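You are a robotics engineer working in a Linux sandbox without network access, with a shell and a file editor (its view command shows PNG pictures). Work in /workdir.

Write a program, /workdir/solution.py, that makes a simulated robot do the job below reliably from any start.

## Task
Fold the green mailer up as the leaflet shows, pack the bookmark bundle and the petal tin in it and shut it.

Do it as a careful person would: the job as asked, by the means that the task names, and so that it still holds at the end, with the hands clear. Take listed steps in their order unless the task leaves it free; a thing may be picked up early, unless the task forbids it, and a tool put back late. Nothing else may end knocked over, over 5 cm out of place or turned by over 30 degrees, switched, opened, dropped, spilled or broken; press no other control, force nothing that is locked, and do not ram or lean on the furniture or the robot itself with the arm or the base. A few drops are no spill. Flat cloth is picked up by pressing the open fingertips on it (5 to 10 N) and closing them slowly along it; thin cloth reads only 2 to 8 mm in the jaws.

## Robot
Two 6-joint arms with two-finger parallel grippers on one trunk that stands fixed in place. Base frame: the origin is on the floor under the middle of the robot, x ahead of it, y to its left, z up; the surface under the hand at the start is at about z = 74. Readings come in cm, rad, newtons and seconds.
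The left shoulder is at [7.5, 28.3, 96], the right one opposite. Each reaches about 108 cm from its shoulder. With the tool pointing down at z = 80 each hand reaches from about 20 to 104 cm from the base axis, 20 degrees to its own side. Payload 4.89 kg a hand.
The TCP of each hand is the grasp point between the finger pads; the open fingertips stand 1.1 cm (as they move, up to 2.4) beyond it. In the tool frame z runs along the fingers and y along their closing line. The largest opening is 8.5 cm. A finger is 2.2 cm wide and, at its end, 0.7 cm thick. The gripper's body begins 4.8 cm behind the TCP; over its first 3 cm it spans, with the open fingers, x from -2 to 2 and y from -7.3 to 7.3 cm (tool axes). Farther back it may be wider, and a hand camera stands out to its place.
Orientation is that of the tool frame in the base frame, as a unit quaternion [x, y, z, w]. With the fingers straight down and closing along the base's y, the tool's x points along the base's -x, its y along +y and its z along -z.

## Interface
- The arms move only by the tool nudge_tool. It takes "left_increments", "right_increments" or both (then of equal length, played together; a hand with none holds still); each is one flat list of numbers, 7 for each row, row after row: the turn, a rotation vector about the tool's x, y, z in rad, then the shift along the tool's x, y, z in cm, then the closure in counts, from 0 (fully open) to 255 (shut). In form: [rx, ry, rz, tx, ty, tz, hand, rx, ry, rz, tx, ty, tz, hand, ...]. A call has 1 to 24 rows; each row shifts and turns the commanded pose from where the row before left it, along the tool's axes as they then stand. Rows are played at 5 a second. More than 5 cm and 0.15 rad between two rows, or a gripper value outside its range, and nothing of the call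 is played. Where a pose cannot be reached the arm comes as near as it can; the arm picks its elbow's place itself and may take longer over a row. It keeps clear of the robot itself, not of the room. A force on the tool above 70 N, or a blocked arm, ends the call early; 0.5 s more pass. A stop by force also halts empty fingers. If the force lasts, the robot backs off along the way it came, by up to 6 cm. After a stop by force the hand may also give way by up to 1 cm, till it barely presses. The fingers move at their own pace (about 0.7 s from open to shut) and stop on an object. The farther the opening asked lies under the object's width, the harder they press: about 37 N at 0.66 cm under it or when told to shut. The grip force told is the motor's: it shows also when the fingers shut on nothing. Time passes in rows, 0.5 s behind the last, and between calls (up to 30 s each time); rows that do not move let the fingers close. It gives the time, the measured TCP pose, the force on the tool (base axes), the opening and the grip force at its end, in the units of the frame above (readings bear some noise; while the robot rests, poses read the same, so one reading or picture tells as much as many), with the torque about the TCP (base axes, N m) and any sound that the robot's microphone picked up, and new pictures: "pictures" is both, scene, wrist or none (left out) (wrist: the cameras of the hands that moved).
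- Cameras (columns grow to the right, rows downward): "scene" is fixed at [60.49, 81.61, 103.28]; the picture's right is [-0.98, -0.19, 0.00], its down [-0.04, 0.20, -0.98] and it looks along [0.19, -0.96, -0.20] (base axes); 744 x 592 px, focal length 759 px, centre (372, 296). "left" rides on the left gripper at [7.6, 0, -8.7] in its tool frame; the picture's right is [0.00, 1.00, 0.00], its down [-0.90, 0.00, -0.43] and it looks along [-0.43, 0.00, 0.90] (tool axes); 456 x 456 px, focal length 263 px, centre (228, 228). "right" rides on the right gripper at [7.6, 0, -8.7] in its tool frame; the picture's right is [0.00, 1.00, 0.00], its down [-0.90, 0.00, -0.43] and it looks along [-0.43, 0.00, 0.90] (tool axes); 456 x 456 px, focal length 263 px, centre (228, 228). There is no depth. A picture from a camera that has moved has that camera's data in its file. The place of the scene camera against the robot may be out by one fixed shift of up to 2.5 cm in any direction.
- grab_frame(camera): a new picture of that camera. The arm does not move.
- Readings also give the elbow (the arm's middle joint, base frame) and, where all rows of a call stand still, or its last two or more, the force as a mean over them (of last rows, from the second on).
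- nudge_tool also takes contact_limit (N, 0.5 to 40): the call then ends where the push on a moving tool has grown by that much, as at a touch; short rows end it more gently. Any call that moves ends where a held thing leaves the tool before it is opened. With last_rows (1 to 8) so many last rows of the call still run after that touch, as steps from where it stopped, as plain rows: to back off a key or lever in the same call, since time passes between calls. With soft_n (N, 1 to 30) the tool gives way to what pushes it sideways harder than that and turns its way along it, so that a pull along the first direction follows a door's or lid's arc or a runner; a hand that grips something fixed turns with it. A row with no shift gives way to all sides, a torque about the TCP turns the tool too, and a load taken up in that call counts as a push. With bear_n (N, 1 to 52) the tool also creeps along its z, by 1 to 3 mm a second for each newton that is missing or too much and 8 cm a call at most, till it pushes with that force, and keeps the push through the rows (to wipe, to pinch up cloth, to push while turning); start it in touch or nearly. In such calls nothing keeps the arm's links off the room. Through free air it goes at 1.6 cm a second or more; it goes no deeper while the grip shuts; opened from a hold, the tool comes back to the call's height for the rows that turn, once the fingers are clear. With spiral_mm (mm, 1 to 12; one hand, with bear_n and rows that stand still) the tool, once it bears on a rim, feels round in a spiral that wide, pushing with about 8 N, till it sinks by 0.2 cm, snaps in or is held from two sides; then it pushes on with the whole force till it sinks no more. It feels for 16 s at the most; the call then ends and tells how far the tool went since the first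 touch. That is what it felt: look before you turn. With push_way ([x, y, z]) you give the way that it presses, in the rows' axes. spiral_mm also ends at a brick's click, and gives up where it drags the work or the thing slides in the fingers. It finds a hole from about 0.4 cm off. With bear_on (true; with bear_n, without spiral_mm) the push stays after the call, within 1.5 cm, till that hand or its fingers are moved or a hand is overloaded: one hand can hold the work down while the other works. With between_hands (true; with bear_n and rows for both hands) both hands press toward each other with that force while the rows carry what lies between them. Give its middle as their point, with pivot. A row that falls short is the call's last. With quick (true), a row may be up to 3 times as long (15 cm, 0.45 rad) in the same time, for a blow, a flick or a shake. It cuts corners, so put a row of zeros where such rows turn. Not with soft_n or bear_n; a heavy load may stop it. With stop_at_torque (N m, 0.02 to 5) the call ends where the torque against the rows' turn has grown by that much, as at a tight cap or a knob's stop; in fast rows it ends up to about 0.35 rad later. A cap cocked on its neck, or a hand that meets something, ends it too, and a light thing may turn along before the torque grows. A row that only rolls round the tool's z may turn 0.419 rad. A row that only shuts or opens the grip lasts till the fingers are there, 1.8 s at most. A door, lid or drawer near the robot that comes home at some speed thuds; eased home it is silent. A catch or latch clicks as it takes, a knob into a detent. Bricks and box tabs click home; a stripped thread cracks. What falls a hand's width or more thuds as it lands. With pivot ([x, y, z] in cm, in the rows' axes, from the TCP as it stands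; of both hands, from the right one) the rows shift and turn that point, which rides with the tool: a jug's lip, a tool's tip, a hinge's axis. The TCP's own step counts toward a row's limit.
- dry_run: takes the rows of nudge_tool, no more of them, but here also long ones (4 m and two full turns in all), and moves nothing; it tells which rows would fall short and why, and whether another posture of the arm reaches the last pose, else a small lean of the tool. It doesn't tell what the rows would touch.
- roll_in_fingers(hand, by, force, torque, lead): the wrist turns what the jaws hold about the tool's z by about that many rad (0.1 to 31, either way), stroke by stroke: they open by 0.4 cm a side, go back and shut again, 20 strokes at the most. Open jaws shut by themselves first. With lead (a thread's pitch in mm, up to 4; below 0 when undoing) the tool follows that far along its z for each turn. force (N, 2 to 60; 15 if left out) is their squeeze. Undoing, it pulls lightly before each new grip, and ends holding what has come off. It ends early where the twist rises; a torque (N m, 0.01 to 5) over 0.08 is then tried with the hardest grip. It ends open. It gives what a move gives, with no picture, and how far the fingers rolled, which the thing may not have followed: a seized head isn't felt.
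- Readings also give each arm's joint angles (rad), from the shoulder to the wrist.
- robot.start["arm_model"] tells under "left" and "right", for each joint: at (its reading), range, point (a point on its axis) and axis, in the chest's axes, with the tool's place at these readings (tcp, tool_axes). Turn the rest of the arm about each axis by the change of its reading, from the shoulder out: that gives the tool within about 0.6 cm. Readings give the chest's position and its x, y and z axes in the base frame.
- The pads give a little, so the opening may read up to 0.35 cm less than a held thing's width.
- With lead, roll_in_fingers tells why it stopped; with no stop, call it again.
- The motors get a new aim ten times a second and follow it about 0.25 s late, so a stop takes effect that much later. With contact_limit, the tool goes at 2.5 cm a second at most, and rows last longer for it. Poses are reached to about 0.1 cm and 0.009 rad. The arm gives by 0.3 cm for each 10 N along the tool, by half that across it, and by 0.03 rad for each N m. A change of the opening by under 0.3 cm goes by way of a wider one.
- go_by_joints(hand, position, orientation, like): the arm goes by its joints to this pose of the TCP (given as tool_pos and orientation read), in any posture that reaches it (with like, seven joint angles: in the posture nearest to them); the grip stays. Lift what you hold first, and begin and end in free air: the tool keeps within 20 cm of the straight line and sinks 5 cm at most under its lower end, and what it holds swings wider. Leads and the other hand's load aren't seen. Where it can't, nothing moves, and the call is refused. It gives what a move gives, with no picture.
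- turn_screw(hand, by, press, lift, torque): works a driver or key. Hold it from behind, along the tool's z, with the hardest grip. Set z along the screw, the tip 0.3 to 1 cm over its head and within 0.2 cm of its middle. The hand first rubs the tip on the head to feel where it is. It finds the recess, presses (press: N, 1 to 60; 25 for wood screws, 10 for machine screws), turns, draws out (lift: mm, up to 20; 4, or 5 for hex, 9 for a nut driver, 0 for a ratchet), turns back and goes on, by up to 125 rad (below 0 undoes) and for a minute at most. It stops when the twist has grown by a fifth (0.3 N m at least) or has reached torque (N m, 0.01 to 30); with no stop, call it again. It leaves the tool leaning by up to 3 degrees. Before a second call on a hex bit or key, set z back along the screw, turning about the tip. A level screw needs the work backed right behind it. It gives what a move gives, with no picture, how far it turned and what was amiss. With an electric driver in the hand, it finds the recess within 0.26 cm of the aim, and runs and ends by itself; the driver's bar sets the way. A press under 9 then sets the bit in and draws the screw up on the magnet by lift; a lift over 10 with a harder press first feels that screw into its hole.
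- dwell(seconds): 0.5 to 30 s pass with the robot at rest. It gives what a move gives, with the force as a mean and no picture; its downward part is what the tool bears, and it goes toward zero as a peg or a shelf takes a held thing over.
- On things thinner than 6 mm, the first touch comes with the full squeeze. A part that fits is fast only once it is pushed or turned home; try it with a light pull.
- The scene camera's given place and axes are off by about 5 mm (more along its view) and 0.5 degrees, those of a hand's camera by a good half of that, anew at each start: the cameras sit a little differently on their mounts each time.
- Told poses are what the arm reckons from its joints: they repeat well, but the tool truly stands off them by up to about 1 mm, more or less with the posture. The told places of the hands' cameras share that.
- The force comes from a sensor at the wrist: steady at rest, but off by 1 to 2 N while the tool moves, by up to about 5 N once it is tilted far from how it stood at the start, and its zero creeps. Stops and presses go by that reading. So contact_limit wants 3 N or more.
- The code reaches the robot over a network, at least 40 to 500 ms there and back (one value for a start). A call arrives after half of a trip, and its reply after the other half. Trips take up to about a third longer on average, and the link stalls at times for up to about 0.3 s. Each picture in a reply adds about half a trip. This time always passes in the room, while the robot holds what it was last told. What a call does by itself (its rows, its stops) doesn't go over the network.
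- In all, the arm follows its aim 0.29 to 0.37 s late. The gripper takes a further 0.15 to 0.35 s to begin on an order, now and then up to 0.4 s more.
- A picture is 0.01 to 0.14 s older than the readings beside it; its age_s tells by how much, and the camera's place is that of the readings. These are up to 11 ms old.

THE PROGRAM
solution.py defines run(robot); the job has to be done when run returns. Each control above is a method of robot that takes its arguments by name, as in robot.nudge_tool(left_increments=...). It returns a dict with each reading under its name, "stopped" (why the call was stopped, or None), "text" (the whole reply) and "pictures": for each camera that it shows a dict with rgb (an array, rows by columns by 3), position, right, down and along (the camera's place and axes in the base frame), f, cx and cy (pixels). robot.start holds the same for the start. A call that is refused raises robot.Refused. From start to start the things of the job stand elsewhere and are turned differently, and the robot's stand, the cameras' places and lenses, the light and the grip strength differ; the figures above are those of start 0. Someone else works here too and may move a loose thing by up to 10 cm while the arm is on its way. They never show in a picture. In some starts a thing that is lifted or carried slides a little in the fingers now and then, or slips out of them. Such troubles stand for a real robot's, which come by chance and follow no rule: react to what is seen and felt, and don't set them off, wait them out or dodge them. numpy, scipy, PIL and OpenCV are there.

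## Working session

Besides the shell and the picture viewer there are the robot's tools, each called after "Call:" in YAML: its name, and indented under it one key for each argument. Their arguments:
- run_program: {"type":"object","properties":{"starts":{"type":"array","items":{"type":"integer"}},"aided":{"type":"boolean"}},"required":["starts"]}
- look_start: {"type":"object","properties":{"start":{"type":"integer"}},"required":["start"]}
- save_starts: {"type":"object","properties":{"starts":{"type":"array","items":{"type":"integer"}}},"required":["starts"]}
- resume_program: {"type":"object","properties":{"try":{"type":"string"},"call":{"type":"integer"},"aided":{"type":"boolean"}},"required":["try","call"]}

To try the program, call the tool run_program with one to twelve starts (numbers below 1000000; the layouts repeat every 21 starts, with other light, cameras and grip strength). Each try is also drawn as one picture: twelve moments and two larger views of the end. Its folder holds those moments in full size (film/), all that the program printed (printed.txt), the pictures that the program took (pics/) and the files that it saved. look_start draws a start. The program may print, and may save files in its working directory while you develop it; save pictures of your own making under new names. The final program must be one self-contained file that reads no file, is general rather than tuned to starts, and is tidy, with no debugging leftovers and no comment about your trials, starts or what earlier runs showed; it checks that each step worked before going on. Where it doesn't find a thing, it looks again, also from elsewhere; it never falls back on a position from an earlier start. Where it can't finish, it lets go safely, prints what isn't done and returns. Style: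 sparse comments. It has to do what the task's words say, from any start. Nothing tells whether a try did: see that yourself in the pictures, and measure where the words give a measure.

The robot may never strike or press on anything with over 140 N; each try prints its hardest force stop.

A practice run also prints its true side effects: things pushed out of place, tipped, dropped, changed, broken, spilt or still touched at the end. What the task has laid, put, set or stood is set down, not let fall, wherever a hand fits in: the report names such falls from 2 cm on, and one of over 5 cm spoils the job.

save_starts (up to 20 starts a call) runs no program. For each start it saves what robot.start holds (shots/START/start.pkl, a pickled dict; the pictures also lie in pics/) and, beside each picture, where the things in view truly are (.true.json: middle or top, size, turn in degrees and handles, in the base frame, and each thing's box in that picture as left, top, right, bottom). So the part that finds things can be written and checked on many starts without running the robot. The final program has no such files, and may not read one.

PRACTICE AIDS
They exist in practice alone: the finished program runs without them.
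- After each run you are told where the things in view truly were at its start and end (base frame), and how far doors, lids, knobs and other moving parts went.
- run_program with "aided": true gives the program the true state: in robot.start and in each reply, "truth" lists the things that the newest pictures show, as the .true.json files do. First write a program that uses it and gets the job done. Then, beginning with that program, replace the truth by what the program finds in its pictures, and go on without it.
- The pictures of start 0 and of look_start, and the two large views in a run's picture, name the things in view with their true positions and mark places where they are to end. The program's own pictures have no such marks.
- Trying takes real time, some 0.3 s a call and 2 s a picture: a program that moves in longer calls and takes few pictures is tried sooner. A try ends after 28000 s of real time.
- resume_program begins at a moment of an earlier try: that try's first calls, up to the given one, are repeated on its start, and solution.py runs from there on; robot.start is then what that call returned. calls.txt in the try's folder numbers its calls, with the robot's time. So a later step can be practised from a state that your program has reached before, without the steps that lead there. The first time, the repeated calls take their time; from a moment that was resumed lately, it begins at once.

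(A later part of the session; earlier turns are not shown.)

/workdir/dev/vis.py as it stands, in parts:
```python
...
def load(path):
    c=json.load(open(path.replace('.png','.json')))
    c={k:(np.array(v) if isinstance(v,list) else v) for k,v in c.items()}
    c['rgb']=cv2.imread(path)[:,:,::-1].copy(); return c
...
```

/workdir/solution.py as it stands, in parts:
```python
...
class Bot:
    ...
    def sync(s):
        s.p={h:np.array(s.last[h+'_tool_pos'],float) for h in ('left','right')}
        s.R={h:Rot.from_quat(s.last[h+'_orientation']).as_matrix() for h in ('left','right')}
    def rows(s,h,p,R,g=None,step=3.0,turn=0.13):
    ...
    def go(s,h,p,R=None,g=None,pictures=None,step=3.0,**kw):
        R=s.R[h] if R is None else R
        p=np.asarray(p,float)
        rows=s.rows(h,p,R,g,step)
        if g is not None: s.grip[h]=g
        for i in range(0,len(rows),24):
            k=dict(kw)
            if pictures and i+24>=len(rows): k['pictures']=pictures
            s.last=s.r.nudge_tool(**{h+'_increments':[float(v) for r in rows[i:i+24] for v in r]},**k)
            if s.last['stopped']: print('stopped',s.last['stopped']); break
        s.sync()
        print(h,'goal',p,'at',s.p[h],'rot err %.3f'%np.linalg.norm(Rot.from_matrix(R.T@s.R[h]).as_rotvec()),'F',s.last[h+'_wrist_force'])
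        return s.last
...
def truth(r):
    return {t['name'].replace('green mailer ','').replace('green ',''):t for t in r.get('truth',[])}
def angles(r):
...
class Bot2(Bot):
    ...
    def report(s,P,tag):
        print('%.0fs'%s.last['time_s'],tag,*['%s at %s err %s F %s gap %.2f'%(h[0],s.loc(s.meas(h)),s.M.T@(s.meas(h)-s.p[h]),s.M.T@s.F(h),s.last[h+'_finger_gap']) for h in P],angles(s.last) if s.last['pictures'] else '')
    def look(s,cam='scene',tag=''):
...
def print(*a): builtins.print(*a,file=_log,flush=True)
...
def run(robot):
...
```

```bash
cd /workdir; python3 - <<'E'
import pickle,glob,numpy as np
for i in range(21):
    s=pickle.load(open(f'shots/{i}/start.pkl','rb'))
    print(i,s['left_tool_pos'],s['right_tool_pos'],s['chest position'],s['left_joint angles'][-1],s['right_joint angles'][-1])
E
sed -n '/^def run/,$p' solution.py | head -50
```

```text
0 [58.46, 34.34, 100.64] [58.38, -27.82, 105.49] [0.03, -0.01, 95.99] -0.112 0.014
1 [65.58, 22.21, 99.86] [63.05, -23.77, 99.37] [0.0, 0.0, 96.01] 0.108 0.084
2 [40.48, 58.5, 107.24] [56.65, -32.07, 103.12] [-0.0, 0.0, 96.0] -0.803 -0.07
3 [55.84, 5.11, 106.67] [57.4, -35.36, 100.2] [0.02, -0.02, 96.02] 0.421 -0.133
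4 [66.87, 35.35, 103.1] [59.25, -19.3, 98.04] [0.01, 0.01, 96.0] -0.112 0.169
5 [58.29, 25.76, 99.57] [59.5, -21.19, 101.99] [0.02, -0.01, 96.0] 0.054 0.134
6 [54.59, 12.74, 103.08] [50.76, -35.48, 105.97] [0.01, 0.02, 96.0] 0.304 -0.157
7 [55.95, -3.42, 104.09] [31.32, -78.64, 101.85] [0.01, -0.0, 96.0] 0.538 -1.271
8 [69.63, 19.26, 97.95] [65.94, -39.1, 98.42] [-0.01, 0.01, 96.0] 0.143 -0.176
9 [50.88, 23.46, 101.43] [70.77, -20.53, 97.67] [0.02, -0.01, 96.0] 0.112 0.122
10 [52.08, 20.83, 101.87] [29.43, -52.65, 103.37] [0.01, -0.01, 95.98] 0.162 -0.976
11 [52.89, 18.59, 100.35] [52.27, -20.27, 103.84] [0.01, -0.0, 96.02] 0.204 0.175
12 [57.64, 22.97, 97.94] [52.64, -33.89, 97.48] [-0.01, 0.02, 96.0] 0.108 -0.117
13 [61.96, 14.39, 106.27] [63.51, -47.85, 107.58] [0.0, 0.01, 95.99] 0.241 -0.335
14 [69.39, 30.69, 100.44] [64.11, -18.52, 107.04] [-0.01, -0.01, 96.0] -0.033 0.169
15 [41.61, 57.58, 110.98] [49.35, -26.72, 106.49] [0.03, 0.01, 96.0] -0.764 0.045
16 [54.43, 13.36, 107.05] [28.25, -54.28, 107.75] [-0.01, -0.01, 96.0] 0.293 -1.059
17 [63.76, 21.04, 104.51] [53.61, -16.32, 105.95] [-0.0, -0.01, 95.98] 0.129 0.244
18 [68.7, 38.24, 104.57] [66.11, -19.1, 101.7] [0.0, -0.0, 96.01] -0.155 0.154
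19 [64.47, 32.49, 103.8] [69.62, -28.92, 102.66] [-0.01, 0.02, 95.99] -0.066 -0.005
20 [63.54, 25.51, 99.9] [54.15, -31.48, 98.88] [-0.0, 0.01, 95.99] 0.054 -0.061
def run(robot):
    b=Bot2(robot)
    b.o,b.M=mframe(robot.start); M=b.M; W=b.W
    RL=M@tilt(A(-1,0,0),20,A(0,-1,0))
    RL=M@tilt(A(0,1,0),0,A(0,-1,0))
    O=A(0,-1,0)
    pp=lambda y,z,l=8:padpose(b,A(7,y,z),O,l,5,s=1)
    b.move(left=[(W(-7,-3,9),RL,cnt(7))],right=[pp(-12.5,10)])
    b.move(left=[(W(-7,-3,1.),)],right=[pp(-12.5,1)])
    b.move(left=[(W(-7,-3,-1.8),)],right=[pp(-12.5,.1)],step=.4)
    b.move(right=[pp(-11.7,.1)]*4,tag='free')
    for y in (-11.5,-11.4,-11.3,-11.2,-11.1):
        b.move(right=[pp(y,.1)]*4,tag='in')
    for z in (.2,.3,.4,.5,.6,.8,1.0,1.2):
        y=-5.65-np.sqrt(5.45**2-(z-.1)**2)
        b.move(right=[pp(y,z)]*4,tag='up %.1f'%z,pictures='scene')
```

```bash
mkdir -p /workdir/dev/p && cd /workdir/dev && cat > p/core.py <<'E'
import cv2
import numpy as np
from scipy.spatial.transform import Rotation

TABLE = 74.0
TIP = 2.4
FULL = 8.53
RIGHT, LEFT = 1, -1
NAME = {RIGHT: "right", LEFT: "left"}
UP = np.array([0.0, 0.0, 1.0])


class Trouble(Exception):
    pass


def vec(*values):
    return np.array(values, float)


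def unit(v):
    return v / np.linalg.norm(v)


def cos(degrees):
    return np.cos(np.radians(degrees))


def sin(degrees):
    return np.sin(np.radians(degrees))


def wrap(degrees):
    return (degrees + 180) % 360 - 180


def way(azimuth):
    return vec(cos(azimuth), sin(azimuth), 0)


def azimuth(v):
    return np.degrees(np.arctan2(v[1], v[0]))


def turn(axis, degrees):
    return Rotation.from_rotvec(np.asarray(axis, float) * np.radians(degrees)).as_matrix()


def attitude(camera, lean=0.0, toward=0.0):
    """Fingers down, the hand's camera on the given side, the wrist leaning toward an azimuth."""
    return turn(way(toward + 90), lean) @ turn(UP, camera) @ np.diag([1.0, -1.0, -1.0])


def reach_of_fingers(gap):
    """How far the fingertips stand behind their place when shut."""
    return np.sqrt(5.715 ** 2 - (gap / 2 - 0.55) ** 2) - 5.69


class Pose:
    """Where the ends of the shut fingers are, the tool's axes, and the opening."""

    def __init__(self, p, R, gap=0.0):
        self.p, self.R, self.gap = np.asarray(p, float), R, gap

    @property
    def tcp(self):
        return self.p - TIP * self.R[:, 2]

    def moved(self, shift):
        return Pose(self.p + shift, self.R, self.gap)

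    def raised(self, height):
        return self.moved(UP * height)

    def backed(self, length):
        return self.moved(-length * self.R[:, 2])

    def opened(self, gap):
        return Pose(self.p, self.R, gap)

    def turned(self, R, about):
        return Pose(about + R @ (self.p - about), R @ self.R, self.gap)


def touching(point, push, R, gap=0.0):
    """The pose in which the fingertips, pushing along push, just touch a face at point."""
    n = R.T @ unit(push)
    ahead = reach_of_fingers(gap)
    corners = [vec(x, y * (gap / 2 + thick), ahead - back)
               for x in (-1, 1) for y in (-1, 1) for thick, back in ((0.6, 0.05), (1.2, 0.7))]
    lead = max(c @ n for c in corners)
    return Pose(point - lead * unit(push), R, gap)


class Place:
    """The mailer's frame on the table: x to its right side, y to its lid."""

    def __init__(self, x, y, yaw):
        self.o, self.yaw, self.M = vec(x, y, TABLE), yaw, turn(UP, yaw)

    def point(self, p):
        return self.o + np.asarray(p, float) @ self.M.T

    def local(self, p):
        return (p - self.o) @ self.M

    def pose(self, pose, side=RIGHT):
        """A pose of this frame in the base frame; mirrored for the left side."""
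        mirror = np.diag([side, 1.0, 1.0])
        return Pose(self.point(mirror @ pose.p), self.M @ mirror @ pose.R @ np.diag([1.0, side, 1.0]), pose.gap)

    def path(self, poses, side=RIGHT):
        return [self.pose(pose, side) for pose in poses]


class Arms:
    def __init__(self, robot):
        self.robot, self.now = robot, robot.start
        self.aim = {side: self.measured(side, FULL) for side in NAME}

    def read(self, side, what):
        return np.array(self.now[f"{NAME[side]}_{what}"], float)

    def measured(self, side, gap=None):
        R = Rotation.from_quat(self.read(side, "orientation")).as_matrix()
        return Pose(self.read(side, "tool_pos") + TIP * R[:, 2], R, self.gap(side) if gap is None else gap)

    def gap(self, side):
        return float(self.read(side, "finger_gap"))

    def force(self, side):
        return self.read(side, "wrist_force")

    @staticmethod
    def lean_and_heading(side, pose):
        """The heading is counted so that the wrist's last joint never has to pass its stop."""
        up = -pose.R[:, 2]
        axis = np.cross(UP, up)
        lean = axis / max(np.linalg.norm(axis), 1e-9) * np.arccos(np.clip(up[2], -1, 1))
        heading = azimuth(Rotation.from_rotvec(-lean).apply(pose.R[:, 0]))
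        out = pose.p + 26.6 * up - vec(6, -42 * side, 0)
        middle = azimuth(out) - side * np.degrees(np.arcsin(13.3 / max(np.hypot(*out[:2]), 20))) + 180
        return lean, middle + wrap(heading - middle)

    def steps(self, side, path, stride, swing):
        out, a = [], self.aim[side]
        for b in path:
            (lean_a, head_a), (lean_b, head_b) = self.lean_and_heading(side, a), self.lean_and_heading(side, b)
            if abs(wrap(head_b - head_a)) < 20:
                head_b = head_a + wrap(head_b - head_a)
            angle = np.hypot(np.linalg.norm(lean_b - lean_a), np.radians(head_b - head_a))
            n = max(1, int(np.ceil(max(np.linalg.norm(b.p - a.p) / stride, angle / swing) - 1e-6)))
            for t in np.arange(1, n + 1) / n:
                R = Rotation.from_rotvec(lean_a + t * (lean_b - lean_a)).as_matrix()
                out.append(Pose(a.p + t * (b.p - a.p), R @ attitude(head_a + t * (head_b - head_a)), b.gap))
            a = b
        return out

    def rows(self, side, steps):
        out, a = [], self.aim[side]
        for b in steps:
            out += [*Rotation.from_matrix(a.R.T @ b.R).as_rotvec(), *(a.R.T @ (b.tcp - a.tcp)),
                    round(255 * np.clip(1 - b.gap / FULL, 0, 1))]
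            a = b
        return [float(v) for v in out]

    def play(self, paths, speed=18.0, swing=0.12, **options):
        """Moves the hands along their paths together. Gives why it was stopped, if it was."""
        plan = {side: self.steps(side, path, speed / 5, swing) for side, path in paths.items()}
        n = max(map(len, plan.values()))
        plan = {side: steps + steps[-1:] * (n - len(steps)) for side, steps in plan.items()}
        for i in range(0, n, 24):
            part = {side: steps[i:i + 24] for side, steps in plan.items()}
            rows = {f"{NAME[side]}_increments": self.rows(side, steps) for side, steps in part.items()}
            self.now = self.robot.nudge_tool(**rows, **options)
            why = self.now["stopped"]
            for side, steps in part.items():
                self.aim[side] = self.measured(side, steps[-1].gap) if why else steps[-1]
            if why:
                return why
        return None

    def go(self, side, *path, **options):
        return self.play({side: list(path)}, **options)
E
cat > p/dev.py <<'E'


import builtins, json, pickle, time
np.set_printoptions(precision=2, suppress=True, linewidth=220)
_log = open('log.txt', 'w')
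def print(*a): builtins.print(*a, file=_log, flush=True)
def truth(r): return {t['name'].replace('green mailer ', '').replace('green ', ''): t for t in r.get('truth', [])}
def angles(r):
    T = truth(r); m = T.get('mailer'); s = ''
    if m: s = 'M %s %s tilt %s | ' % (m['centre'], m['yaw'], m['tilt'])
    ab = lambda n: ''.join(w[0] for w in n.split()).upper() if ' ' in n else n
    return s + ' '.join('%s=%.0f' % (ab(n), t['now']) for n, t in sorted(T.items()) if 'now' in t and abs(t['now']) >= 1)
class Spy:
    def __init__(s, robot, n=0): s.r = robot; s.n = n; s.start = robot.start; s.Refused = robot.Refused; s.last = robot.start
    def __getattr__(s, k):
        f = getattr(s.r, k)
        def g(**kw):
            s.n += 1; r = f(**kw)
            odd = [l for l in r['text'].split('\n') if l and not l.startswith(('left_', 'right_', 'chest', 'time_s', 'left joints', 'right joints', 'commanded pose now lies')) and 'commanded pose now lies' not in l]
            if odd and k not in ('grab_frame', 'dry_run'): print('  #%d NOTE' % s.n, ' / '.join(odd)[:300])
            if k != 'dry_run': s.last = r
            return r
        return g
def tplace(arms, cam='scene', tag='', quiet=False):
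    r = arms.robot.grab_frame(camera=cam); m = truth(r).get('mailer')
    if not quiet: print('  #%d look' % arms.robot.n, tag, angles(r))
    return Place(m['centre'][0], m['centre'][1], m['yaw']) if m else None
def rep(arms, box, tag, sides=(RIGHT, LEFT), look=False):
    s = ' '.join('%s %s e%s F%s g%.2f' % (NAME[h][0], np.round(box.local(arms.measured(h).p), 1), np.round(box.M.T @ (arms.measured(h).p - arms.aim[h].p), 1), np.round(box.M.T @ arms.force(h), 1), arms.gap(h)) for h in sides)
    a = angles(arms.robot.grab_frame(camera='scene')) if look else ''
    print('#%d %.0fs' % (arms.robot.n, arms.now['time_s']), tag, s, a)
def checkpoint(arms, name, **extra):
    json.dump(dict(n=arms.robot.n, aim={str(h): [a.p.tolist(), a.R.tolist(), a.gap] for h, a in arms.aim.items()}, extra=extra), open('ck_%s.json' % name, 'w'))
    print('CHECK', name, arms.robot.n)
def begin(robot):
    ck = globals().get('CK')
    arms = Arms(Spy(robot, ck['n'] if ck else 0))
    if ck: arms.aim = {int(h): Pose(a[0], np.array(a[1]), a[2]) for h, a in ck['aim'].items()}
    return arms
E
cat > mk <<'E'
#!/bin/bash
# mk "parts" exp [run ck]
cd /workdir; : > solution.py
for p in $1; do cat dev/p/$p.py >> solution.py; done
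if [ -n "$3" ]; then f=$(ls runs/$3*/ck_$4.json); echo "CK = json.loads('''$(cat $f)''')" >> solution.py; python3 -c "import json;print('resume','$(basename $(dirname $f))',json.load(open('$f'))['n'])"; fi
cat $2 >> solution.py
python3 -m py_compile solution.py
E
chmod +x mk
cat > mock.py <<'E'
"""offline robot: follows the rows by IK, tells reach, wrist and clearance"""
import numpy as np, pickle, sys, importlib.util
from scipy.spatial.transform import Rotation as Rot
S=pickle.load(open('/workdir/shots/4/start.pkl','rb'))
def fk(h,q):
    m=S['arm_model'][h]; R=np.eye(3); t=np.zeros(3); J=[]
    for i in range(7):
        if i==2: continue
        ax=np.array(m['axis'][i]); ax=ax/np.linalg.norm(ax); pt=np.array(m['point'][i])
        J.append((R@ax,R@pt+t)); Ri=Rot.from_rotvec(ax*(q[len(J)-1]-m['at'][i])).as_matrix()
        t=t+R@(pt-Ri@pt); R=R@Ri
    p=R@np.array(m['tcp'])+t
    Jm=np.array([np.r_[np.cross(a,p-o),a*20] for a,o in J]).T
    return p+[0,0,96],R@np.array(m['tool_axes']).T,Jm,[o+[0,0,96] for a,o in J]
def ik(h,q,p,R):
    rg=np.array([r for i,r in enumerate(S['arm_model'][h]['range']) if i!=2])
    for _ in range(25):
        pp,RR,J,_=fk(h,q); e=np.r_[p-pp,20*Rot.from_matrix(R@RR.T).as_rotvec()]
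        if np.linalg.norm(e)<.01: break
        d=np.linalg.solve(J.T@J+.5*np.eye(6),J.T@e); q=np.clip(q+d/max(1,np.abs(d).max()/.3),rg[:,0],rg[:,1])
    return q,np.linalg.norm(e)
def boxpts(x,y,s,d=.7):
    g=[np.linspace(a,b,max(2,int((b-a)/d)+2)) for a,b in (x,y,s)]
    P=np.stack(np.meshgrid(*g,indexing='ij'),-1); m=np.ones(P.shape[:3],bool); m[1:-1,1:-1,1:-1]=False
    return P[m]
def handpts(gap):
    """points (x,y,s behind the shut tip); second result: which are the fingertips"""
    s0=5.69-np.sqrt(5.715**2-(gap/2-.55)**2); g=gap/2; out=[]
    for sg in (-1,1):
        out+=[boxpts((-1.1,1.1),(g,g+.65),(s0,s0+3.7),.4)*[1,sg,1],boxpts((-1.1,1.1),(g+.65,g+1.25),(s0+.65,s0+3.7),.4)*[1,sg,1]]
        k=6.1+1.2*min(1,gap/6)
        for t in np.linspace(0,1,8):
            y=g+2.6+t*(k-g-2.6); s=s0+4.6+t*4.1
            out.append(boxpts((-1.35-.35*t,1.35+.35*t),(y-1.5,y),(s-.4,s+.4))*[1,sg,1])
        out.append(boxpts((-1.7,1.7),(1,k),(s0+8.7,11.5),1)*[1,sg,1])
    a=np.linspace(0,6.28,24)
    for s in np.arange(9,31,1.): out.append(np.c_[np.cos(a),np.sin(a),0*a]*(3.75 if s>=12 else 2)+[0,0,s])
    out+=[boxpts((6.2,9.3),(-1.6,1.6),(10.8,14.2),1),boxpts((-5.8,-3.3),(-2,2),(10.3,14.3),1)]
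    P=np.vstack(out); return P,P[:,2]<s0+2
def world(tcp,R,gap):
    P,tip=handpts(gap); return tcp+(P*[1,1,-1]+[0,0,2.4])@R.T,tip
from scipy.spatial import cKDTree
class Mock:
    class Refused(Exception): pass
    def __init__(s,box):
        s.box=box; s.q={h:np.array([v for i,v in enumerate(S['arm_model'][h]['at']) if i!=2]) for h in('left','right')}
        s.P={h:fk(h,s.q[h])[:2] for h in s.q}; s.g={h:8.53 for h in s.q}; s.n=0; s.t=0; s.start=s.reply(); s.start['arm_model']=S['arm_model']; s.card=None
    def reply(s):
        r={'stopped':None,'text':'','time_s':s.t,'pictures':{},'truth':[dict(name='green mailer',centre=[s.box[0],s.box[1],74.1],yaw=s.box[2],tilt=0)]}
        for h in s.q: r.update({h+'_tool_pos':s.P[h][0],h+'_orientation':Rot.from_matrix(s.P[h][1]).as_quat(),h+'_wrist_force':np.zeros(3),h+'_finger_gap':s.g[h]})
        return r
    def grab_frame(s,**k): s.n+=1; return s.reply()
    def dwell(s,**k): s.n+=1; return s.reply()
    def nudge_tool(s,**k):
        s.n+=1; rows={h:np.reshape(k[h+'_increments'],(-1,7)) for h in s.q if h+'_increments' in k}; n=len(next(iter(rows.values()))); s.t+=n/5+.7
        hh=lo=s5=99; err=q6=0
        for i in range(n):
            for h in rows:
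                r=rows[h][i]; assert np.linalg.norm(r[:3])<=.15 and np.linalg.norm(r[3:6])<=5,r
                p,R=s.P[h]; s.P[h]=(p+R@r[3:6],R@Rot.from_rotvec(r[:3]).as_matrix()); s.g[h]=8.53*(1-r[6]/255)
                s.q[h],e=ik(h,s.q[h],*s.P[h]); err=max(err,e); s5=min(s5,abs(np.sin(s.q[h][4]))); q6=max(q6,abs(s.q[h][5]))
            W={h:world(*s.P[h],s.g[h]) for h in s.q}
            hh=min(hh,cKDTree(W['left'][0]).query(W['right'][0])[0].min())
            for h in rows: lo=min(lo,W[h][0][~W[h][1],2].min()-74)
        bad=[t for t,c in (('IK %.1f'%err,err>.1),('hands %.1f'%hh,hh<4),('low %.1f'%lo,lo<.8),('sing %.2f'%s5,s5<.4),('q6 %.0f'%np.degrees(q6),q6>2.85)) if c]
        if bad: print('  call',s.n,'+'.join(rows),n,'rows:',*bad)
        return s.reply()
if __name__=='__main__':
    import os; os.chdir('/workdir/tmp')
    sp=importlib.util.spec_from_file_location('sol','/workdir/solution.py'); m=importlib.util.module_from_spec(sp); sp.loader.exec_module(m)
    r=Mock([float(v) for v in sys.argv[1:4]]); m.run(r); print('calls',r.n,'time %.0f'%r.t)
E
cat > last <<'E'
#!/bin/bash
d=$(ls -d /workdir/runs/${2}*/ | tail -1); f=$(find $d -name log.txt | head -1); cat $f | sed -E 's/  +/ /g; s/\[ /[/g; s/ \]/]/g; s/-0\. /0 /g; s/\. / /g; s/\.\]/]/g' | cut -c1-${1:-250}
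E
grep -n "drag\|EDGE\|edge" /workdir/runs/011_start4/solution.py | tail -8; sed -n '/^def run/,$p' /workdir/runs/011_start4/solution.py | head -30
```

```text
112:    """tip's upper edge touches the underside of a panel at angle a, r from its hinge"""
123:    b.move(left=[(b.p['left']+A(-6.5,0,0),Rz(-15)@RL)],step=.5,turn=.03,tag='drag',pictures='scene')
def run(robot):
    b=Bot2(robot)
    b.o,b.M=mframe(robot.start); M=b.M; W=b.W
    RL=M@tilt(A(0,1,0),0,A(0,-1,0))
    b.move(left=[(W(0,3,9),RL,0),(W(0,3,0),)])
    b.move(left=[(W(0,3,-1.7),)],step=.4,tag='press')
    b.move(left=[(b.p['left']+A(-6.5,0,0),Rz(-15)@RL)],step=.5,turn=.03,tag='drag',pictures='scene')
    b.move(left=[(b.p['left']+A(0,0,5),)],step=1,pictures='scene')
    if b.last['stopped']: b.move(left=[(b.p['left']+A(0,0,4),)],step=1,pictures='scene')
    b.o,b.M=mframe(b.last); M=b.M
    RL=M@tilt(A(0,1,0),30,A(0,-1,0))
    H=A(0,-5.65,.15); O=A(0,-1,0)
    pp=lambda a,r,l,al=3:pushpose(b,H,O,a,r,l,al)
    b.move(left=[(W(-3,-1.5,5),RL,60)],right=[(W(3,-16,8),pp(0,0,45)[1],255)])
    b.move(left=[(W(-3,-1.5,1.5),)],right=[(W(3,-16,-1.5),),pp(-8,4.5,45)])
    b.move(left=[(W(-3,-1.5,-.5),)],step=.4)
    for a in (5,10,15,25,45,70,90):
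        l=45-a*.2
        b.move(right=[pp(x,4.5,45-x*.2) for x in np.linspace(a*.4,a,6)]+[pp(a,4.5,l)]*4,step=1,tag='to %d'%a,pictures='scene')
        b.move(right=[pp(x,4.5,45-x*.2) for x in np.linspace(a,a*.4-8,5)]+[pp(a*.4-8,4.5,45-(a*.4-8)*.2)]*4,step=1,tag='rel',pictures='scene')
    robot.dwell(seconds=20); b.look(tag='20s')
```

```bash
cd /workdir/dev && cat > p/ops0.py <<'E'


X, Y = vec(1, 0, 0), vec(0, 1, 0)
FRONT_HINGE, BACK_HINGE = vec(0, -5.65, 0.15), vec(0, 5.65, 0.15)


def ramp(x, xs, ys):
    return float(np.interp(x, xs, ys))


def on_panel(hinge, out, up, angle, r, R, gap=0.0):
    """Fingertips behind a panel that has swung from out toward up, r from its hinge."""
    along, push = out * cos(angle) + up * sin(angle), up * cos(angle) - out * sin(angle)
    return touching(hinge + r * along - 0.15 * push, push, R, gap)


def run_on(arms, paths, **o):
    why = arms.play(paths, **o)
    if why and 'left the tool' in why:
        why = arms.play({s: p[-1:] for s, p in paths.items()}, **o)
    if why: print('STOPPED', why)
    return why


def press(arms, side, pose, newtons):
    run_on(arms, {side: [pose.raised(5), pose.raised(1.0)]})
    run_on(arms, {side: [pose.raised(-newtons / 20)]}, speed=2.5)


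def lift_off(arms, side, h=8):
    run_on(arms, {side: [arms.measured(side, arms.aim[side].gap).raised(h)]}, speed=10)


def front_push(a):
    return on_panel(FRONT_HINGE + 3 * X, -Y, UP, a, ramp(a, (0, 140), (5.2, 4.0)), attitude(-90, ramp(a, (0, 140), (45, 20)), -90))


def pinch_pose(w, gap):
    p = Pose(FRONT_HINGE + vec(4.3, 0, 2.0), attitude(0, 25, 0), gap)
    return p.turned(turn(X, 90 - w), FRONT_HINGE)


def fold_front(arms, box, top=140):
    hold = box.pose(touching(vec(0, 2.5, 0.3), -UP, attitude(0, 30, 30)), LEFT)
    start = front_push(-28)
    run_on(arms, {LEFT: [hold.raised(8)], RIGHT: box.path([start.moved(vec(0, -5, 12))])})
    press(arms, LEFT, hold, 20)
    run_on(arms, {RIGHT: box.path([start.moved(vec(0, -5, 0)), start])}, speed=10)
    rep(arms, box, 'F under')
    run_on(arms, {RIGHT: box.path([front_push(a) for a in np.linspace(-28, top, 22)] + [front_push(top)] * 2)})
    rep(arms, box, 'F top', look=True)
    run_on(arms, {RIGHT: box.path([front_push(a) for a in np.linspace(top, 60, 8)] + [front_push(60).moved(vec(4, -4, 8))])})
    lift_off(arms, LEFT, 10)


def back_push(a):
    return on_panel(BACK_HINGE + X * ramp(a, (60, 120), (11.3, 8.3)), Y, UP, a, ramp(a, (60, 120), (12.3, 8.5)), attitude(-180, 58, 0))


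def fold_back(arms, box, w, top=140):
    under = Pose(vec(11.3, 18, 1.3), attitude(-180, 58, 0))
    run_on(arms, {LEFT: box.path([pinch_pose(w, 4).backed(8)], LEFT), RIGHT: box.path([under.moved(vec(8, 0, 10))])})
    run_on(arms, {LEFT: box.path([pinch_pose(w, 4), pinch_pose(w, 0)], LEFT), RIGHT: box.path([under.moved(vec(6, 0, 0))])}, speed=10)
    rep(arms, box, 'pinched', look=True)
    run_on(arms, {LEFT: box.path([pinch_pose(w - 28, 0).raised(2)], LEFT)}, swing=.08)
    rep(arms, box, 'tilted', look=True)
    run_on(arms, {RIGHT: box.path([under])}, speed=10)
    run_on(arms, {LEFT: box.path([pinch_pose(w - 8, 0).raised(.1), pinch_pose(w - 8, 4).raised(.1), pinch_pose(w - 8, 4).backed(8)], LEFT)}, swing=.08, speed=10)
    rep(arms, box, 'rested', look=True)
    spot = vec(-2, -2.4, 0.3)
    hold = lambda lean: box.pose(Pose(spot + vec(0, 1, 0), attitude(-90)).turned(turn(X, lean), spot), LEFT)
    run_on(arms, {LEFT: [hold(15).raised(9)]})
    press(arms, LEFT, hold(15), 24)
    rep(arms, box, 'pressed', look=True)
    run_on(arms, {RIGHT: box.path([back_push(a) for a in np.linspace(15, 85, 10)])})
    rep(arms, box, 'B 85', look=True)
    run_on(arms, {LEFT: [hold(l).raised(-1.2) for l in np.linspace(15, 50, 8)]})
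    rep(arms, box, 'leaned', look=True)
    for a0, a1 in ((85, 125), (125, top)):
        run_on(arms, {RIGHT: box.path([back_push(a) for a in np.linspace(a0, a1, 6)])})
        rep(arms, box, 'B %d' % a1, look=True)
    run_on(arms, {RIGHT: box.path([back_push(a) for a in np.linspace(top, 60, 10)] + [back_push(60).backed(8)])})
    run_on(arms, {LEFT: [hold(l).raised(-1.2) for l in np.linspace(50, 10, 8)]})
    lift_off(arms, LEFT, 10)
    rep(arms, box, 'B done', look=True)
E
cat > /workdir/tmp/e.py <<'E'


def run(robot):
    arms = begin(robot)
    box = tplace(arms)
    hold = box.pose(Pose(vec(0, 3, .3), attitude(-90)), LEFT)
    press(arms, LEFT, hold, 12)
    run_on(arms, {LEFT: [arms.aim[LEFT].moved(vec(-9, 0, 0))]}, speed=4)
    lift_off(arms, LEFT)
    box = tplace(arms)
    fold_front(arms, box)
    box = tplace(arms)
    checkpoint(arms, 'F')
    fold_back(arms, box, 76)
    checkpoint(arms, 'B')
E
./mk "core dev ops0" tmp/e.py && python3 mock.py 65 -3.9 -75
```

```text
  call 10 right 9 rows: low -2.5
  call 11 right 24 rows: hands 2.6 low -2.5
  call 13 right 11 rows: hands 2.6
  call 30 left 8 rows: low -0.3
  call 37 left 8 rows: low -0.3
calls 39 time 64
```

Call:
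run_program:
  starts: [4]
  aided: true

```text
start 4: the program ran to its end; ended at 68 s after 39 calls; force stops 0; side effects: none; picture: runs/015_start4/film.png
truly, at the start (base frame, cm): green mailer middle [71.0, -3.9, 74.1], turned -75.0 degrees; bookmark bundle middle [91.1, 27.3, 74.8], turned -129.0 degrees; green mailer inside top [71.4, -3.8, 74.3], turned -75.0 degrees; petal tin middle [95.1, -18.8, 74.9], turned -4.0 degrees; green mailer right front ear middle [65.9, -17.2, 74.1], turned to -0.0 degrees (shut 90.0, open 0.0); green mailer front wall middle [62.7, -6.2, 74.1], turned to 0.0 degrees (shut 90.0, open 0.0); green mailer right outer wall middle [74.2, -15.8, 74.1], turned to -0.0 degrees (shut 90.0, open 0.0); green mailer right wall top middle [75.0, -18.9, 74.1], turned to 0.0 degrees (shut 90.0, open 0.0); green mailer right inner wall middle [75.9, -21.9, 74.1], turned to 0.0 degrees (shut 90.0, open 0.0); green mailer right back ear middle [82.1, -12.8, 74.1], turned to 0.0 degrees (shut 90.0, open 0.0); green mailer left front ear middle [59.8, 4.9, 74.1], turned to -0.0 degrees (shut 90.0, open 0.0); green mailer back wall middle [79.2, -1.7, 74.1], turned to -0.0 degrees (shut 90.0, open 0.0); green mailer left inner wall middle [66.1, 14.1, 74.1], turned to 0.0 degrees (shut 90.0, open 0.0); green mailer left outer wall middle [67.7, 7.9, 74.1], turned to -0.0 degrees (shut 90.0, open 0.0); green mailer left wall top middle [66.9, 11.0, 74.1], turned to 0.0 degrees (shut 90.0, open 0.0); green mailer left back ear middle [76.1, 9.3, 74.1], turned to 0.0 degrees (shut 90.0, open 0.0)
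truly, at the end (base frame, cm): green mailer middle [66.5, -4.1, 74.1], turned -74.0 degrees; bookmark bundle middle [91.1, 27.3, 74.8], turned -129.0 degrees; green mailer inside top [66.9, -4.0, 74.3], turned -74.0 degrees; petal tin middle [95.1, -18.8, 74.9], turned -4.0 degrees; green mailer front wall middle [59.5, -6.2, 76.5], turned to 54.9 degrees (shut 90.0, open 0.0); green mailer right front ear middle [62.7, -17.2, 76.4], turned to -1.1 degrees (shut 90.0, open 0.0); green mailer right outer wall middle [69.9, -15.9, 74.2], turned to 0.2 degrees (shut 90.0, open 0.0); green mailer back wall middle [74.7, -1.7, 74.2], turned to 0.0 degrees (shut 90.0, open 0.0); green mailer left front ear middle [56.3, 4.8, 76.4], turned to -1.1 degrees (shut 90.0, open 0.0); green mailer right back ear middle [77.8, -12.8, 74.2], turned to 0.2 degrees (shut 90.0, open 0.0); green mailer right lid wing middle [85.7, -9.3, 74.2], turned to 0.0 degrees (shut 90.0, open 0.0); green mailer right wall top middle [70.8, -19.0, 74.2], turned to 0.0 degrees (shut 90.0, open 0.0); green mailer left outer wall middle [63.1, 7.6, 74.2], turned to 0.1 degrees (shut 90.0, open 0.0); green mailer right inner wall middle [71.7, -22.1, 74.2], turned to 0.0 degrees (shut 90.0, open 0.0); green mailer left back ear middle [71.4, 9.2, 74.2], turned to 0.1 degrees (shut 90.0, open 0.0); green mailer left wall top middle [62.2, 10.7, 74.2], turned to -0.0 degrees (shut 90.0, open 0.0)
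truly, parts that move: green mailer right front ear turns from 90 (shut) to 0 (open) degrees: -0 at the start, -2.7 to -0 on the way, -1.1 at the end; green mailer front wall turns from 90 (shut) to 0 (open) degrees: 0 at the start, 0 to 136 on the way, 54.9 at the end; green mailer right outer wall turns from 90 (shut) to 0 (open) degrees: -0 at the start, -0 to 0.2 on the way, 0.2 at the end; green mailer right wall top turns from 90 (shut) to 0 (open) degrees: 0 at the start, 0 to 0 on the way, 0 at the end; green mailer right inner wall turns from 90 (shut) to 0 (open) degrees: 0 at the start, 0 to 0 on the way, 0 at the end; green mailer right back ear turns from 90 (shut) to 0 (open) degrees: 0 at the start, 0 to 0.2 on the way, 0.2 at the end; green mailer left front ear turns from 90 (shut) to 0 (open) degrees: -0 at the start, -2.7 to -0 on the way, -1.1 at the end; green mailer back wall turns from 90 (shut) to 0 (open) degrees: -0 at the start, -0 to 0.3 on the way, 0 at the end
```

```bash
/workdir/dev/last
```

```text
 #1 look M [71.0, -3.9, 74.1] -75.0 tilt 0 | 
 #6 look M [66.1, -4.2, 74.2] -75.0 tilt 0 | 
#10 19s F under r [3 -9.7 -3.2] e[0 0 0] F[3.9 1.3 -2.7] g0.00 l [0 2.5 0.7] e[0 0 0.9] F[-3.8 -4.5 20] g0.00 
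#12 25s F top r [3 -2.9 3.4] e[0 0 0.3] F[0.8 -2.4 3.4] g0.00 l [0.1 2.7 0.7] e[0.1 0.2 0.9] F[-0.7 0.1 18.3] g0.00 M [66.3, -4.2, 74.1] -74.0 tilt 0 | FW=136 LFE=-3 RFE=-3
 #15 look M [66.3, -4.2, 74.2] -74.0 tilt 0 | FW=71 LFE=-1 RFE=-1
CHECK F 15
#18 36s pinched r [17.3 18 1.3] e[0 0 -0] F[-0.3 0.8 -2.9] g0.00 l [-4.3 -6.1 2.1] e[0 0 0] F[-0.4 1.2 3.4] g0.26 M [66.3, -4.2, 74.1] -74.0 tilt 0 | FW=76 LFE=-1 RFE=-1
#20 38s tilted r [17.3 18 1.3] e[0 0 -0] F[-0.3 0.2 -2.6] g0.00 l [-4.3 -7 3.6] e[0 0 -0] F[0 1.8 1.6] g0.26 M [66.3, -4.2, 75.8] -74.0 tilt 3 | FW=45 LFE=-1 RFE=-1
#23 43s rested r [11.3 18 1.2] e[0 0 -0.1] F[-0.4 0 -2.9] g0.00 l [-7.7 -9.1 8.7] e[0 0 -0] F[-0.1 1.3 0.6] g3.99 M [66.4, -4.1, 74.1] -74.0 tilt 0 | FW=67 LFE=-1
#27 50s pressed r [11.3 18 1.3] e[0 0 -0] F[-0.2 -0.1 -3.1] g0.00 l [2 -1.4 0.5] e[0 0 1.2] F[-5.9 -2.9 25] g0.00 M [66.4, -4.1, 74.1] -74.0 tilt 0 | FW=67 LFE=-1 RFE=-1
#29 52s B 85 r [10 8 10.7] e[0 0 0] F[-0.7 0.9 -2.8] g0.00 l [2 -1.4 0.5] e[0 0 1.2] F[-5.2 -2.3 24.9] g0.00 M [66.4, -4.1, 74.1] -74.0 tilt 0 | FW=67 LFE=-1 RFE=-1
#31 55s leaned r [10 8 10.7] e[-0.1 0 -0] F[-0.3 -0.1 -3.2] g0.00 l [2.1 -1.7 1.1] e[0.1 0.1 1.2] F[-1.3 1.7 26.8] g0.00 M [66.5, -4.1, 74.1] -74.0 tilt 0 | FW=50 LFE=-1 RFE=-1
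#33 58s B 125 r [8.3 2 7.9] e[0 0.1 -0.1] F[-0.4 0.3 -3.3] g0.00 l [2.1 -1.7 1.1] e[0.1 0.1 1.2] F[-1 1.2 26.8] g0.00 M [66.5, -4.1, 74.1] -74.0 tilt 0 | FW=50 LFE=-1 RFE=-1
#35 60s B 140 r [8.3 0 6.6] e[0 0 -0] F[-0.9 0.7 -2.8] g0.00 l [2.1 -1.7 1.1] e[0.1 0.1 1.2] F[-1.3 1.6 26.9] g0.00 M [66.5, -4.1, 74.1] -74.0 tilt 0 | FW=50 LFE=-1 RFE=-1
#39 68s B done r [18.1 13.4 14.1] e[0 0 -0.1] F[-0.3 0.2 -2.4] g0.00 l [2 -1.3 10.4] e[0 0 0] F[0.3 0.7 0.5] g0.00 M [66.5, -4.1, 74.1] -74.0 tilt 0 | FW=55 LFE=-1 RFE=-1
CHECK B 39
```

```bash
cd /workdir/dev && python3 - <<'E'
s=open('p/ops0.py').read()
s=s.replace("""    run_on(arms, {LEFT: box.path([pinch_pose(w - 28, 0).raised(2)], LEFT)}, swing=.08)""","""    run_on(arms, {LEFT: box.path([pinch_pose(w + 10, 0).raised(11)], LEFT)}, speed=10)""")
s=s.replace("under = Pose(vec(11.3, 18, 1.3)","under = Pose(vec(11.3, 16.5, 1.2)")
s=s.replace("ramp(a, (60, 120), (12.3, 8.5))","ramp(a, (15, 40, 60, 120), (11, 12, 12, 8.5))")
s+='''

def ear_push(e, angle, w):
    wall_up, inward = vec(0, e * cos(w), sin(w)), vec(0, -e * sin(w), cos(w))
    R = attitude(0, ramp(angle, (40, 160), (42, 20)), e * ramp(angle, (0, 50, 160), (20, 0, -70)))
    return on_panel(vec(9.0, 5.65 * e, 0.15) + 1.5 * wall_up, X, inward, angle, 3.5, R)


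def grab_front(arms, box, side, w):
    run_on(arms, {side: box.path([pinch_pose(w, 5).backed(8)], side)})
    run_on(arms, {side: box.path([pinch_pose(w, 5), pinch_pose(w, 0)], side)}, speed=10)


def drop_front(arms, box, side, w):
    run_on(arms, {side: box.path([pinch_pose(w, 0), pinch_pose(w, 3.5), pinch_pose(w, 3.5).backed(9)], side)}, speed=10)


def fold_ears(arms, box, side, w, top=162):
    grab_front(arms, box, -side, w)
    run_on(arms, {-side: box.path([pinch_pose(82, 0).raised(-.6)], -side)}, speed=5)
    rep(arms, box, 'held', look=True)
    for e in (1, -1):
        wall = (lambda a: ramp(a, (0, 40, 100, 160), (74, 84, 75, 58))) if e > 0 else (lambda a: 82)
        push = lambda a: ear_push(e, a, wall(a))
        run_on(arms, {side: box.path([push(-35).backed(12), push(-35)], side)})
        for a0, a1 in ((-35, 45), (45, 100), (100, top)):
            run_on(arms, {side: box.path([push(a) for a in np.linspace(a0, a1, 8)], side)})
            rep(arms, box, 'ear %d' % a1, look=True)
        run_on(arms, {side: box.path([push(a) for a in np.linspace(top, 70, 8)] + [push(70).backed(12)], side)})
        rep(arms, box, 'ear done', (side,), look=True)


def flap_push(a):
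    return on_panel(vec(9.32, ramp(a, (20, 70), (-2, 0)), 0.15), X, UP, a, 11.0, attitude(-90, 45, 0))


def roll_push(angle):
    lean = ramp(angle, (45, 90, 135, 170), (45, 25, 10, 0))
    R = attitude(-90, lean, 0)
    along, push = vec(-sin(angle), 0, cos(angle)), vec(-cos(angle), 0, -sin(angle))
    across = vec(cos(lean), 0, -sin(lean))
    lead = max(0, *(-(t * across + b * R[:, 2]) @ push for t, b in ((0.6, 0.05), (1.2, 0.7))))
    hinge = vec(9.32 - 0.67 * sin(angle / 2), 0, 5.96 + 0.67 * cos(angle / 2))
    edge = hinge + ramp(angle, (0, 60), (4.3, 4.4)) * along - (0.15 + lead) * push
    gap = max(0.0, (9.47 + ramp(angle, (135, 180), (0.3, 0)) - edge[0]) / cos(lean))
    return Pose(edge + across * gap / 2 - R[:, 2] * reach_of_fingers(gap), R, gap)


def fold_side(arms, box, side):
    under = Pose(vec(20.3, -2, 0.65), attitude(-90, 45, 0))
    run_on(arms, {side: box.path([under.moved(vec(4, 0, 8)), under.moved(vec(4, 0, 0))], side), -side: box.path([pinch_pose(90, 0).raised(5)], -side)})
    rep(arms, box, 'lifted', look=True)
    run_on(arms, {side: box.path([under], side)}, speed=10)
    run_on(arms, {-side: box.path([pinch_pose(92, 0).raised(-.7)], -side)}, speed=7)
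    rep(arms, box, 'lowered', look=True)
    for a0, a1 in ((15, 60), (60, 92)):
        run_on(arms, {side: box.path([flap_push(a) for a in np.linspace(a0, a1, 8)], side)})
        rep(arms, box, 'flap %d' % a1, look=True)
    checkpoint(arms, 'up%d' % side)
    for a0, a1 in ((5, 45), (45, 90), (90, 135), (135, 180)):
        run_on(arms, {side: box.path([roll_push(a) for a in np.linspace(a0, a1, 7)], side)})
        rep(arms, box, 'roll %d' % a1, look=True)
    run_on(arms, {side: box.path([roll_push(180).opened(0)] * 3, side)})
    rep(arms, box, 'squeezed', look=True)
    run_on(arms, {side: box.path([roll_push(180).opened(3), roll_push(180).opened(3).raised(10)], side)})
    rep(arms, box, 'side done', look=True)
'''
open('p/ops0.py','w').write(s)
E
cat > /workdir/tmp/e.py <<'E'


def run(robot):
    arms = begin(robot)
    box = tplace(arms)
    fold_back(arms, box, 72)
    box = tplace(arms)
    checkpoint(arms, 'B')
    fold_ears(arms, box, RIGHT, 62)
    checkpoint(arms, 'E1')
E
./mk "core dev ops0" tmp/e.py && python3 mock.py 66 -3.9 -75;  ./mk "core dev ops0" tmp/e.py 015 F
```

```text
  call 16 left 8 rows: low -0.3
  call 23 left 8 rows: low -0.3
calls 49 time 71
resume 015_start4 15
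```

Call:
resume_program:
  try: "015_start4"
  call: 15
  aided: true

```text
start 4: the program ran to its end; ended at 108 s after 49 calls; force stops 0; side effects: gift mailer front is still touched; picture: runs/016_start4/film.png
truly, at the start (base frame, cm): green mailer middle [71.0, -3.9, 74.1], turned -75.0 degrees; bookmark bundle middle [91.1, 27.3, 74.8], turned -129.0 degrees; green mailer inside top [71.4, -3.8, 74.3], turned -75.0 degrees; petal tin middle [95.1, -18.8, 74.9], turned -4.0 degrees; green mailer right front ear middle [65.9, -17.2, 74.1], turned to -0.0 degrees (shut 90.0, open 0.0); green mailer front wall middle [62.7, -6.2, 74.1], turned to 0.0 degrees (shut 90.0, open 0.0); green mailer right outer wall middle [74.2, -15.8, 74.1], turned to -0.0 degrees (shut 90.0, open 0.0); green mailer right wall top middle [75.0, -18.9, 74.1], turned to 0.0 degrees (shut 90.0, open 0.0); green mailer right inner wall middle [75.9, -21.9, 74.1], turned to 0.0 degrees (shut 90.0, open 0.0); green mailer right back ear middle [82.1, -12.8, 74.1], turned to 0.0 degrees (shut 90.0, open 0.0); green mailer left front ear middle [59.8, 4.9, 74.1], turned to -0.0 degrees (shut 90.0, open 0.0); green mailer back wall middle [79.2, -1.7, 74.1], turned to -0.0 degrees (shut 90.0, open 0.0); green mailer left inner wall middle [66.1, 14.1, 74.1], turned to 0.0 degrees (shut 90.0, open 0.0); green mailer left outer wall middle [67.7, 7.9, 74.1], turned to -0.0 degrees (shut 90.0, open 0.0); green mailer left wall top middle [66.9, 11.0, 74.1], turned to 0.0 degrees (shut 90.0, open 0.0); green mailer left back ear middle [76.1, 9.3, 74.1], turned to 0.0 degrees (shut 90.0, open 0.0)
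truly, at the end (base frame, cm): green mailer middle [66.2, -4.2, 74.3], turned -74.0 degrees; bookmark bundle middle [91.1, 27.3, 74.8], turned -129.0 degrees; green mailer inside top [66.6, -4.0, 74.4], turned -74.0 degrees; petal tin middle [95.1, -18.8, 74.9], turned -4.0 degrees; green mailer front wall middle [60.4, -5.8, 77.3], turned to 80.5 degrees (shut 90.0, open 0.0); green mailer left front ear middle [57.2, 5.2, 77.2], turned to -1.1 degrees (shut 90.0, open 0.0); green mailer left outer wall middle [62.8, 7.6, 74.3], turned to 0.6 degrees (shut 90.0, open 0.0); green mailer left wall top middle [61.9, 10.7, 74.4], turned to 0.1 degrees (shut 90.0, open 0.0); green mailer right inner wall middle [71.3, -22.1, 74.4], turned to -0.0 degrees (shut 90.0, open 0.0); green mailer right wall top middle [70.5, -19.0, 74.3], turned to -0.0 degrees (shut 90.0, open 0.0); green mailer right front ear middle [65.3, -14.1, 77.5], turned to 81.7 degrees (shut 90.0, open 0.0); green mailer left inner wall middle [61.0, 13.8, 74.4], turned to 0.0 degrees (shut 90.0, open 0.0); green mailer right outer wall middle [69.6, -15.9, 74.3], turned to 0.3 degrees (shut 90.0, open 0.0); green mailer back wall middle [74.4, -1.8, 74.5], turned to 8.5 degrees (shut 90.0, open 0.0); green mailer left back ear middle [71.1, 9.2, 74.5], turned to 0.1 degrees (shut 90.0, open 0.0); green mailer right back ear middle [77.4, -12.9, 74.5], turned to -0.4 degrees (shut 90.0, open 0.0)
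truly, parts that move: green mailer right front ear turns from 90 (shut) to 0 (open) degrees: -0 at the start, -2.7 to 157.6 on the way, 81.7 at the end; green mailer front wall turns from 90 (shut) to 0 (open) degrees: 0 at the start, 0 to 136 on the way, 80.5 at the end; green mailer right outer wall turns from 90 (shut) to 0 (open) degrees: -0 at the start, -0 to 0.3 on the way, 0.3 at the end; green mailer right wall top turns from 90 (shut) to 0 (open) degrees: 0 at the start, 0 to 0 on the way, -0 at the end; green mailer right inner wall turns from 90 (shut) to 0 (open) degrees: 0 at the start, 0 to 0 on the way, -0 at the end; green mailer right back ear turns from 90 (shut) to 0 (open) degrees: 0 at the start, -0.4 to 0 on the way, -0.4 at the end; green mailer left front ear turns from 90 (shut) to 0 (open) degrees: -0 at the start, -2.7 to -0 on the way, -1.1 at the end; green mailer back wall turns from 90 (shut) to 0 (open) degrees: -0 at the start, -0 to 10.6 on the way, 8.5 at the end
```

```bash
/workdir/dev/last
```

```text
 #16 look M [66.3, -4.2, 74.2] -74.0 tilt 0 | FW=71 LFE=-1 RFE=-1
#19 36s pinched r [17.3 16.5 1.2] e[0 0 0] F[0.1 0.4 -2.5] g0.00 l [-4.3 -6.2 2] e[0 0 -0] F[-0.7 1.3 1.1] g0.26 M [66.3, -4.2, 74.2] -74.0 tilt 0 | FW=72 LFE=-1 RFE=-1
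#21 38s tilted r [17.3 16.5 1.2] e[0 0 0] F[0.2 0 -2.3] g0.00 l [-4.3 -6 13.1] e[0 0 -0] F[-0.4 1.1 -0.3] g0.26 M [65.9, -4.3, 83.3] -74.0 tilt 20 | FW=62 LFE=-1 RFE=-1
#24 43s rested r [11.3 16.5 1.2] e[0 0 -0] F[-0.2 0 -3.9] g0.00 l [-7.6 -9.7 8.4] e[0.1 0 -0] F[-0.4 1.5 1.1] g3.99 M [66.2, -4.2, 75.1] -74.0 tilt 7 | FW=71 LFE=-1 LOW=1 RLW=2
#28 50s pressed r [11.3 16.5 1.1] e[0 0 -0.1] F[0.5 -1 -4.9] g0.00 l [2 -1.3 0.5] e[0 0.1 1.2] F[-6.3 -0.8 25] g0.00 M [66.2, -4.1, 74.1] -74.0 tilt 0 | BW=10 FW=71 LFE=-1 lid=4 RFE=-1 RLW=15
#30 54s B 85 r [10 8 10.5] e[0 0 -0.1] F[-0.4 0.5 -2.9] g0.00 l [2 -1.3 0.5] e[0 0.1 1.2] F[-5.3 -0.4 24.8] g0.00 M [66.2, -4.1, 74.1] -74.0 tilt 0 | BW=10 FW=71 LFE=-1 RFE=-1 RLW=29
#32 56s leaned r [10 8 10.4] e[0 0 -0.1] F[-0.2 0.3 -3.1] g0.00 l [2 -1.6 1.1] e[0 0.1 1.2] F[-1.1 3.3 27.6] g0.00 M [66.3, -4.1, 74.1] -74.0 tilt 0 | BW=10 FW=51 LFE=-1 lid=-2 RFE=-1 RLW=29
#34 58s B 125 r [8.3 2 7.9] e[0 0 0] F[-0.5 1 -2.6] g0.00 l [2 -1.6 1.1] e[0 0.1 1.2] F[-0.3 2.7 27.2] g0.00 M [66.3, -4.1, 74.1] -74.0 tilt 0 | BW=10 FW=51 LFE=-1 RFE=-1 RLW=29
#36 60s B 140 r [8.3 0 6.5] e[0 0 -0.1] F[-0.6 1.2 -2.3] g0.00 l [2 -1.6 1.1] e[0 0.1 1.2] F[-0.6 2.5 26.9] g0.00 M [66.3, -4.1, 74.1] -74.0 tilt 0 | BW=10 FW=51 LFE=-1 RFE=-1 RLW=29
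#40 68s B done r [18.1 13.2 13.8] e[0 0 -0.1] F[-0.5 0.8 -2.7] g0.00 l [2 -1.3 10.4] e[0 0 -0] F[0.6 0.2 0.1] g0.00 M [66.3, -4.1, 75.0] -74.0 tilt 8 | BW=10 FW=55 LFE=-1 RFE=-1 RLW=29
 #41 look M [66.3, -4.1, 75.0] -74.0 tilt 8 | BW=10 FW=55 LFE=-1 RFE=-1 RLW=29
CHECK B 41
#45 76s held r [18.2 13.2 13.8] e[0 0.1 -0.1] F[-1 -0.1 -3.4] g0.00 l [-4.3 -5.9 1.6] e[0 0 0] F[-0.3 0.8 0.6] g0.26 M [66.2, -4.2, 74.3] -74.0 tilt 2 | BW=11 FW=80 LFE=-1 RFE=-1 RLW=29
#49 86s ear 45 r [12.4 4.3 1.8] e[0 0.1 -0] F[-0.4 0.7 -1.3] g0.00 l [-4.3 -5.9 1.5] e[0 0 0] F[-0.3 1.1 0.5] g0.26 M [66.2, -4.2, 74.3] -74.0 tilt 2 | BW=8 FW=80 LFE=-1 RFE=-1 RLW=29
#51 89s ear 100 r [9.5 2.6 2.5] e[0.1 0.1 -0.1] F[1.2 0.7 -2.8] g0.00 l [-4.3 -5.9 1.5] e[0 0 0] F[-0.5 1.3 0.4] g0.26 M [66.2, -4.2, 74.3] -74.0 tilt 2 | BW=8 FW=80 LFE=-1 RFE=-1 RLW=29
#53 91s ear 162 r [5.9 5 2.3] e[0 0.1 -0] F[2.2 0.4 -1.8] g0.00 l [-4.3 -5.9 1.5] e[0 0 0] F[-0.8 0.4 0.7] g0.26 M [66.2, -4.2, 74.3] -74.0 tilt 2 | BW=8 FW=80 LFE=-1 RFE=-1 RLW=29
#55 94s ear done r [18.3 1.6 11.7] e[0 0.1 -0.1] F[-0.3 0.8 -3.1] g0.00 M [66.2, -4.2, 74.3] -74.0 tilt 2 | BW=8 FW=80 LFE=-1 RFE=-1
#58 100s ear 45 r [12.5 -4.4 1.8] e[0.1 -0.1 -0] F[-0.2 -1.3 -3.4] g0.00 l [-4.3 -5.9 1.6] e[0 0.1 0] F[-0.6 1.9 1.4] g0.33 M [66.3, -4.0, 74.3] -73.0 tilt 2 | BW=8 FW=80 LFE=-1 RFE=38
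#60 102s ear 100 r [9.5 -2.3 2.1] e[0.1 0 -0] F[0.5 -1.6 0.1] g0.00 l [-4.3 -5.9 1.5] e[0 0 0] F[-1.3 1.4 0.5] g0.33 M [66.2, -4.1, 74.3] -74.0 tilt 2 | BW=8 FW=80 LFE=-1 RFE=100
#62 105s ear 162 r [6.1 -3.7 2] e[0.1 0 0] F[-0.2 0.1 1] g0.00 l [-4.3 -5.9 1.6] e[0 0 0] F[-1.1 0.5 0.2] g0.26 M [66.2, -4.1, 74.3] -74.0 tilt 2 | BW=8 FW=80 LFE=-1 RFE=158
#64 108s ear done r [18.3 -1.4 11.7] e[0.1 0 -0] F[-0.5 -0.4 -1.4] g0.00 M [66.2, -4.2, 74.3] -74.0 tilt 2 | BW=8 FW=80 LFE=-1 RFE=82
CHECK E1 64
```

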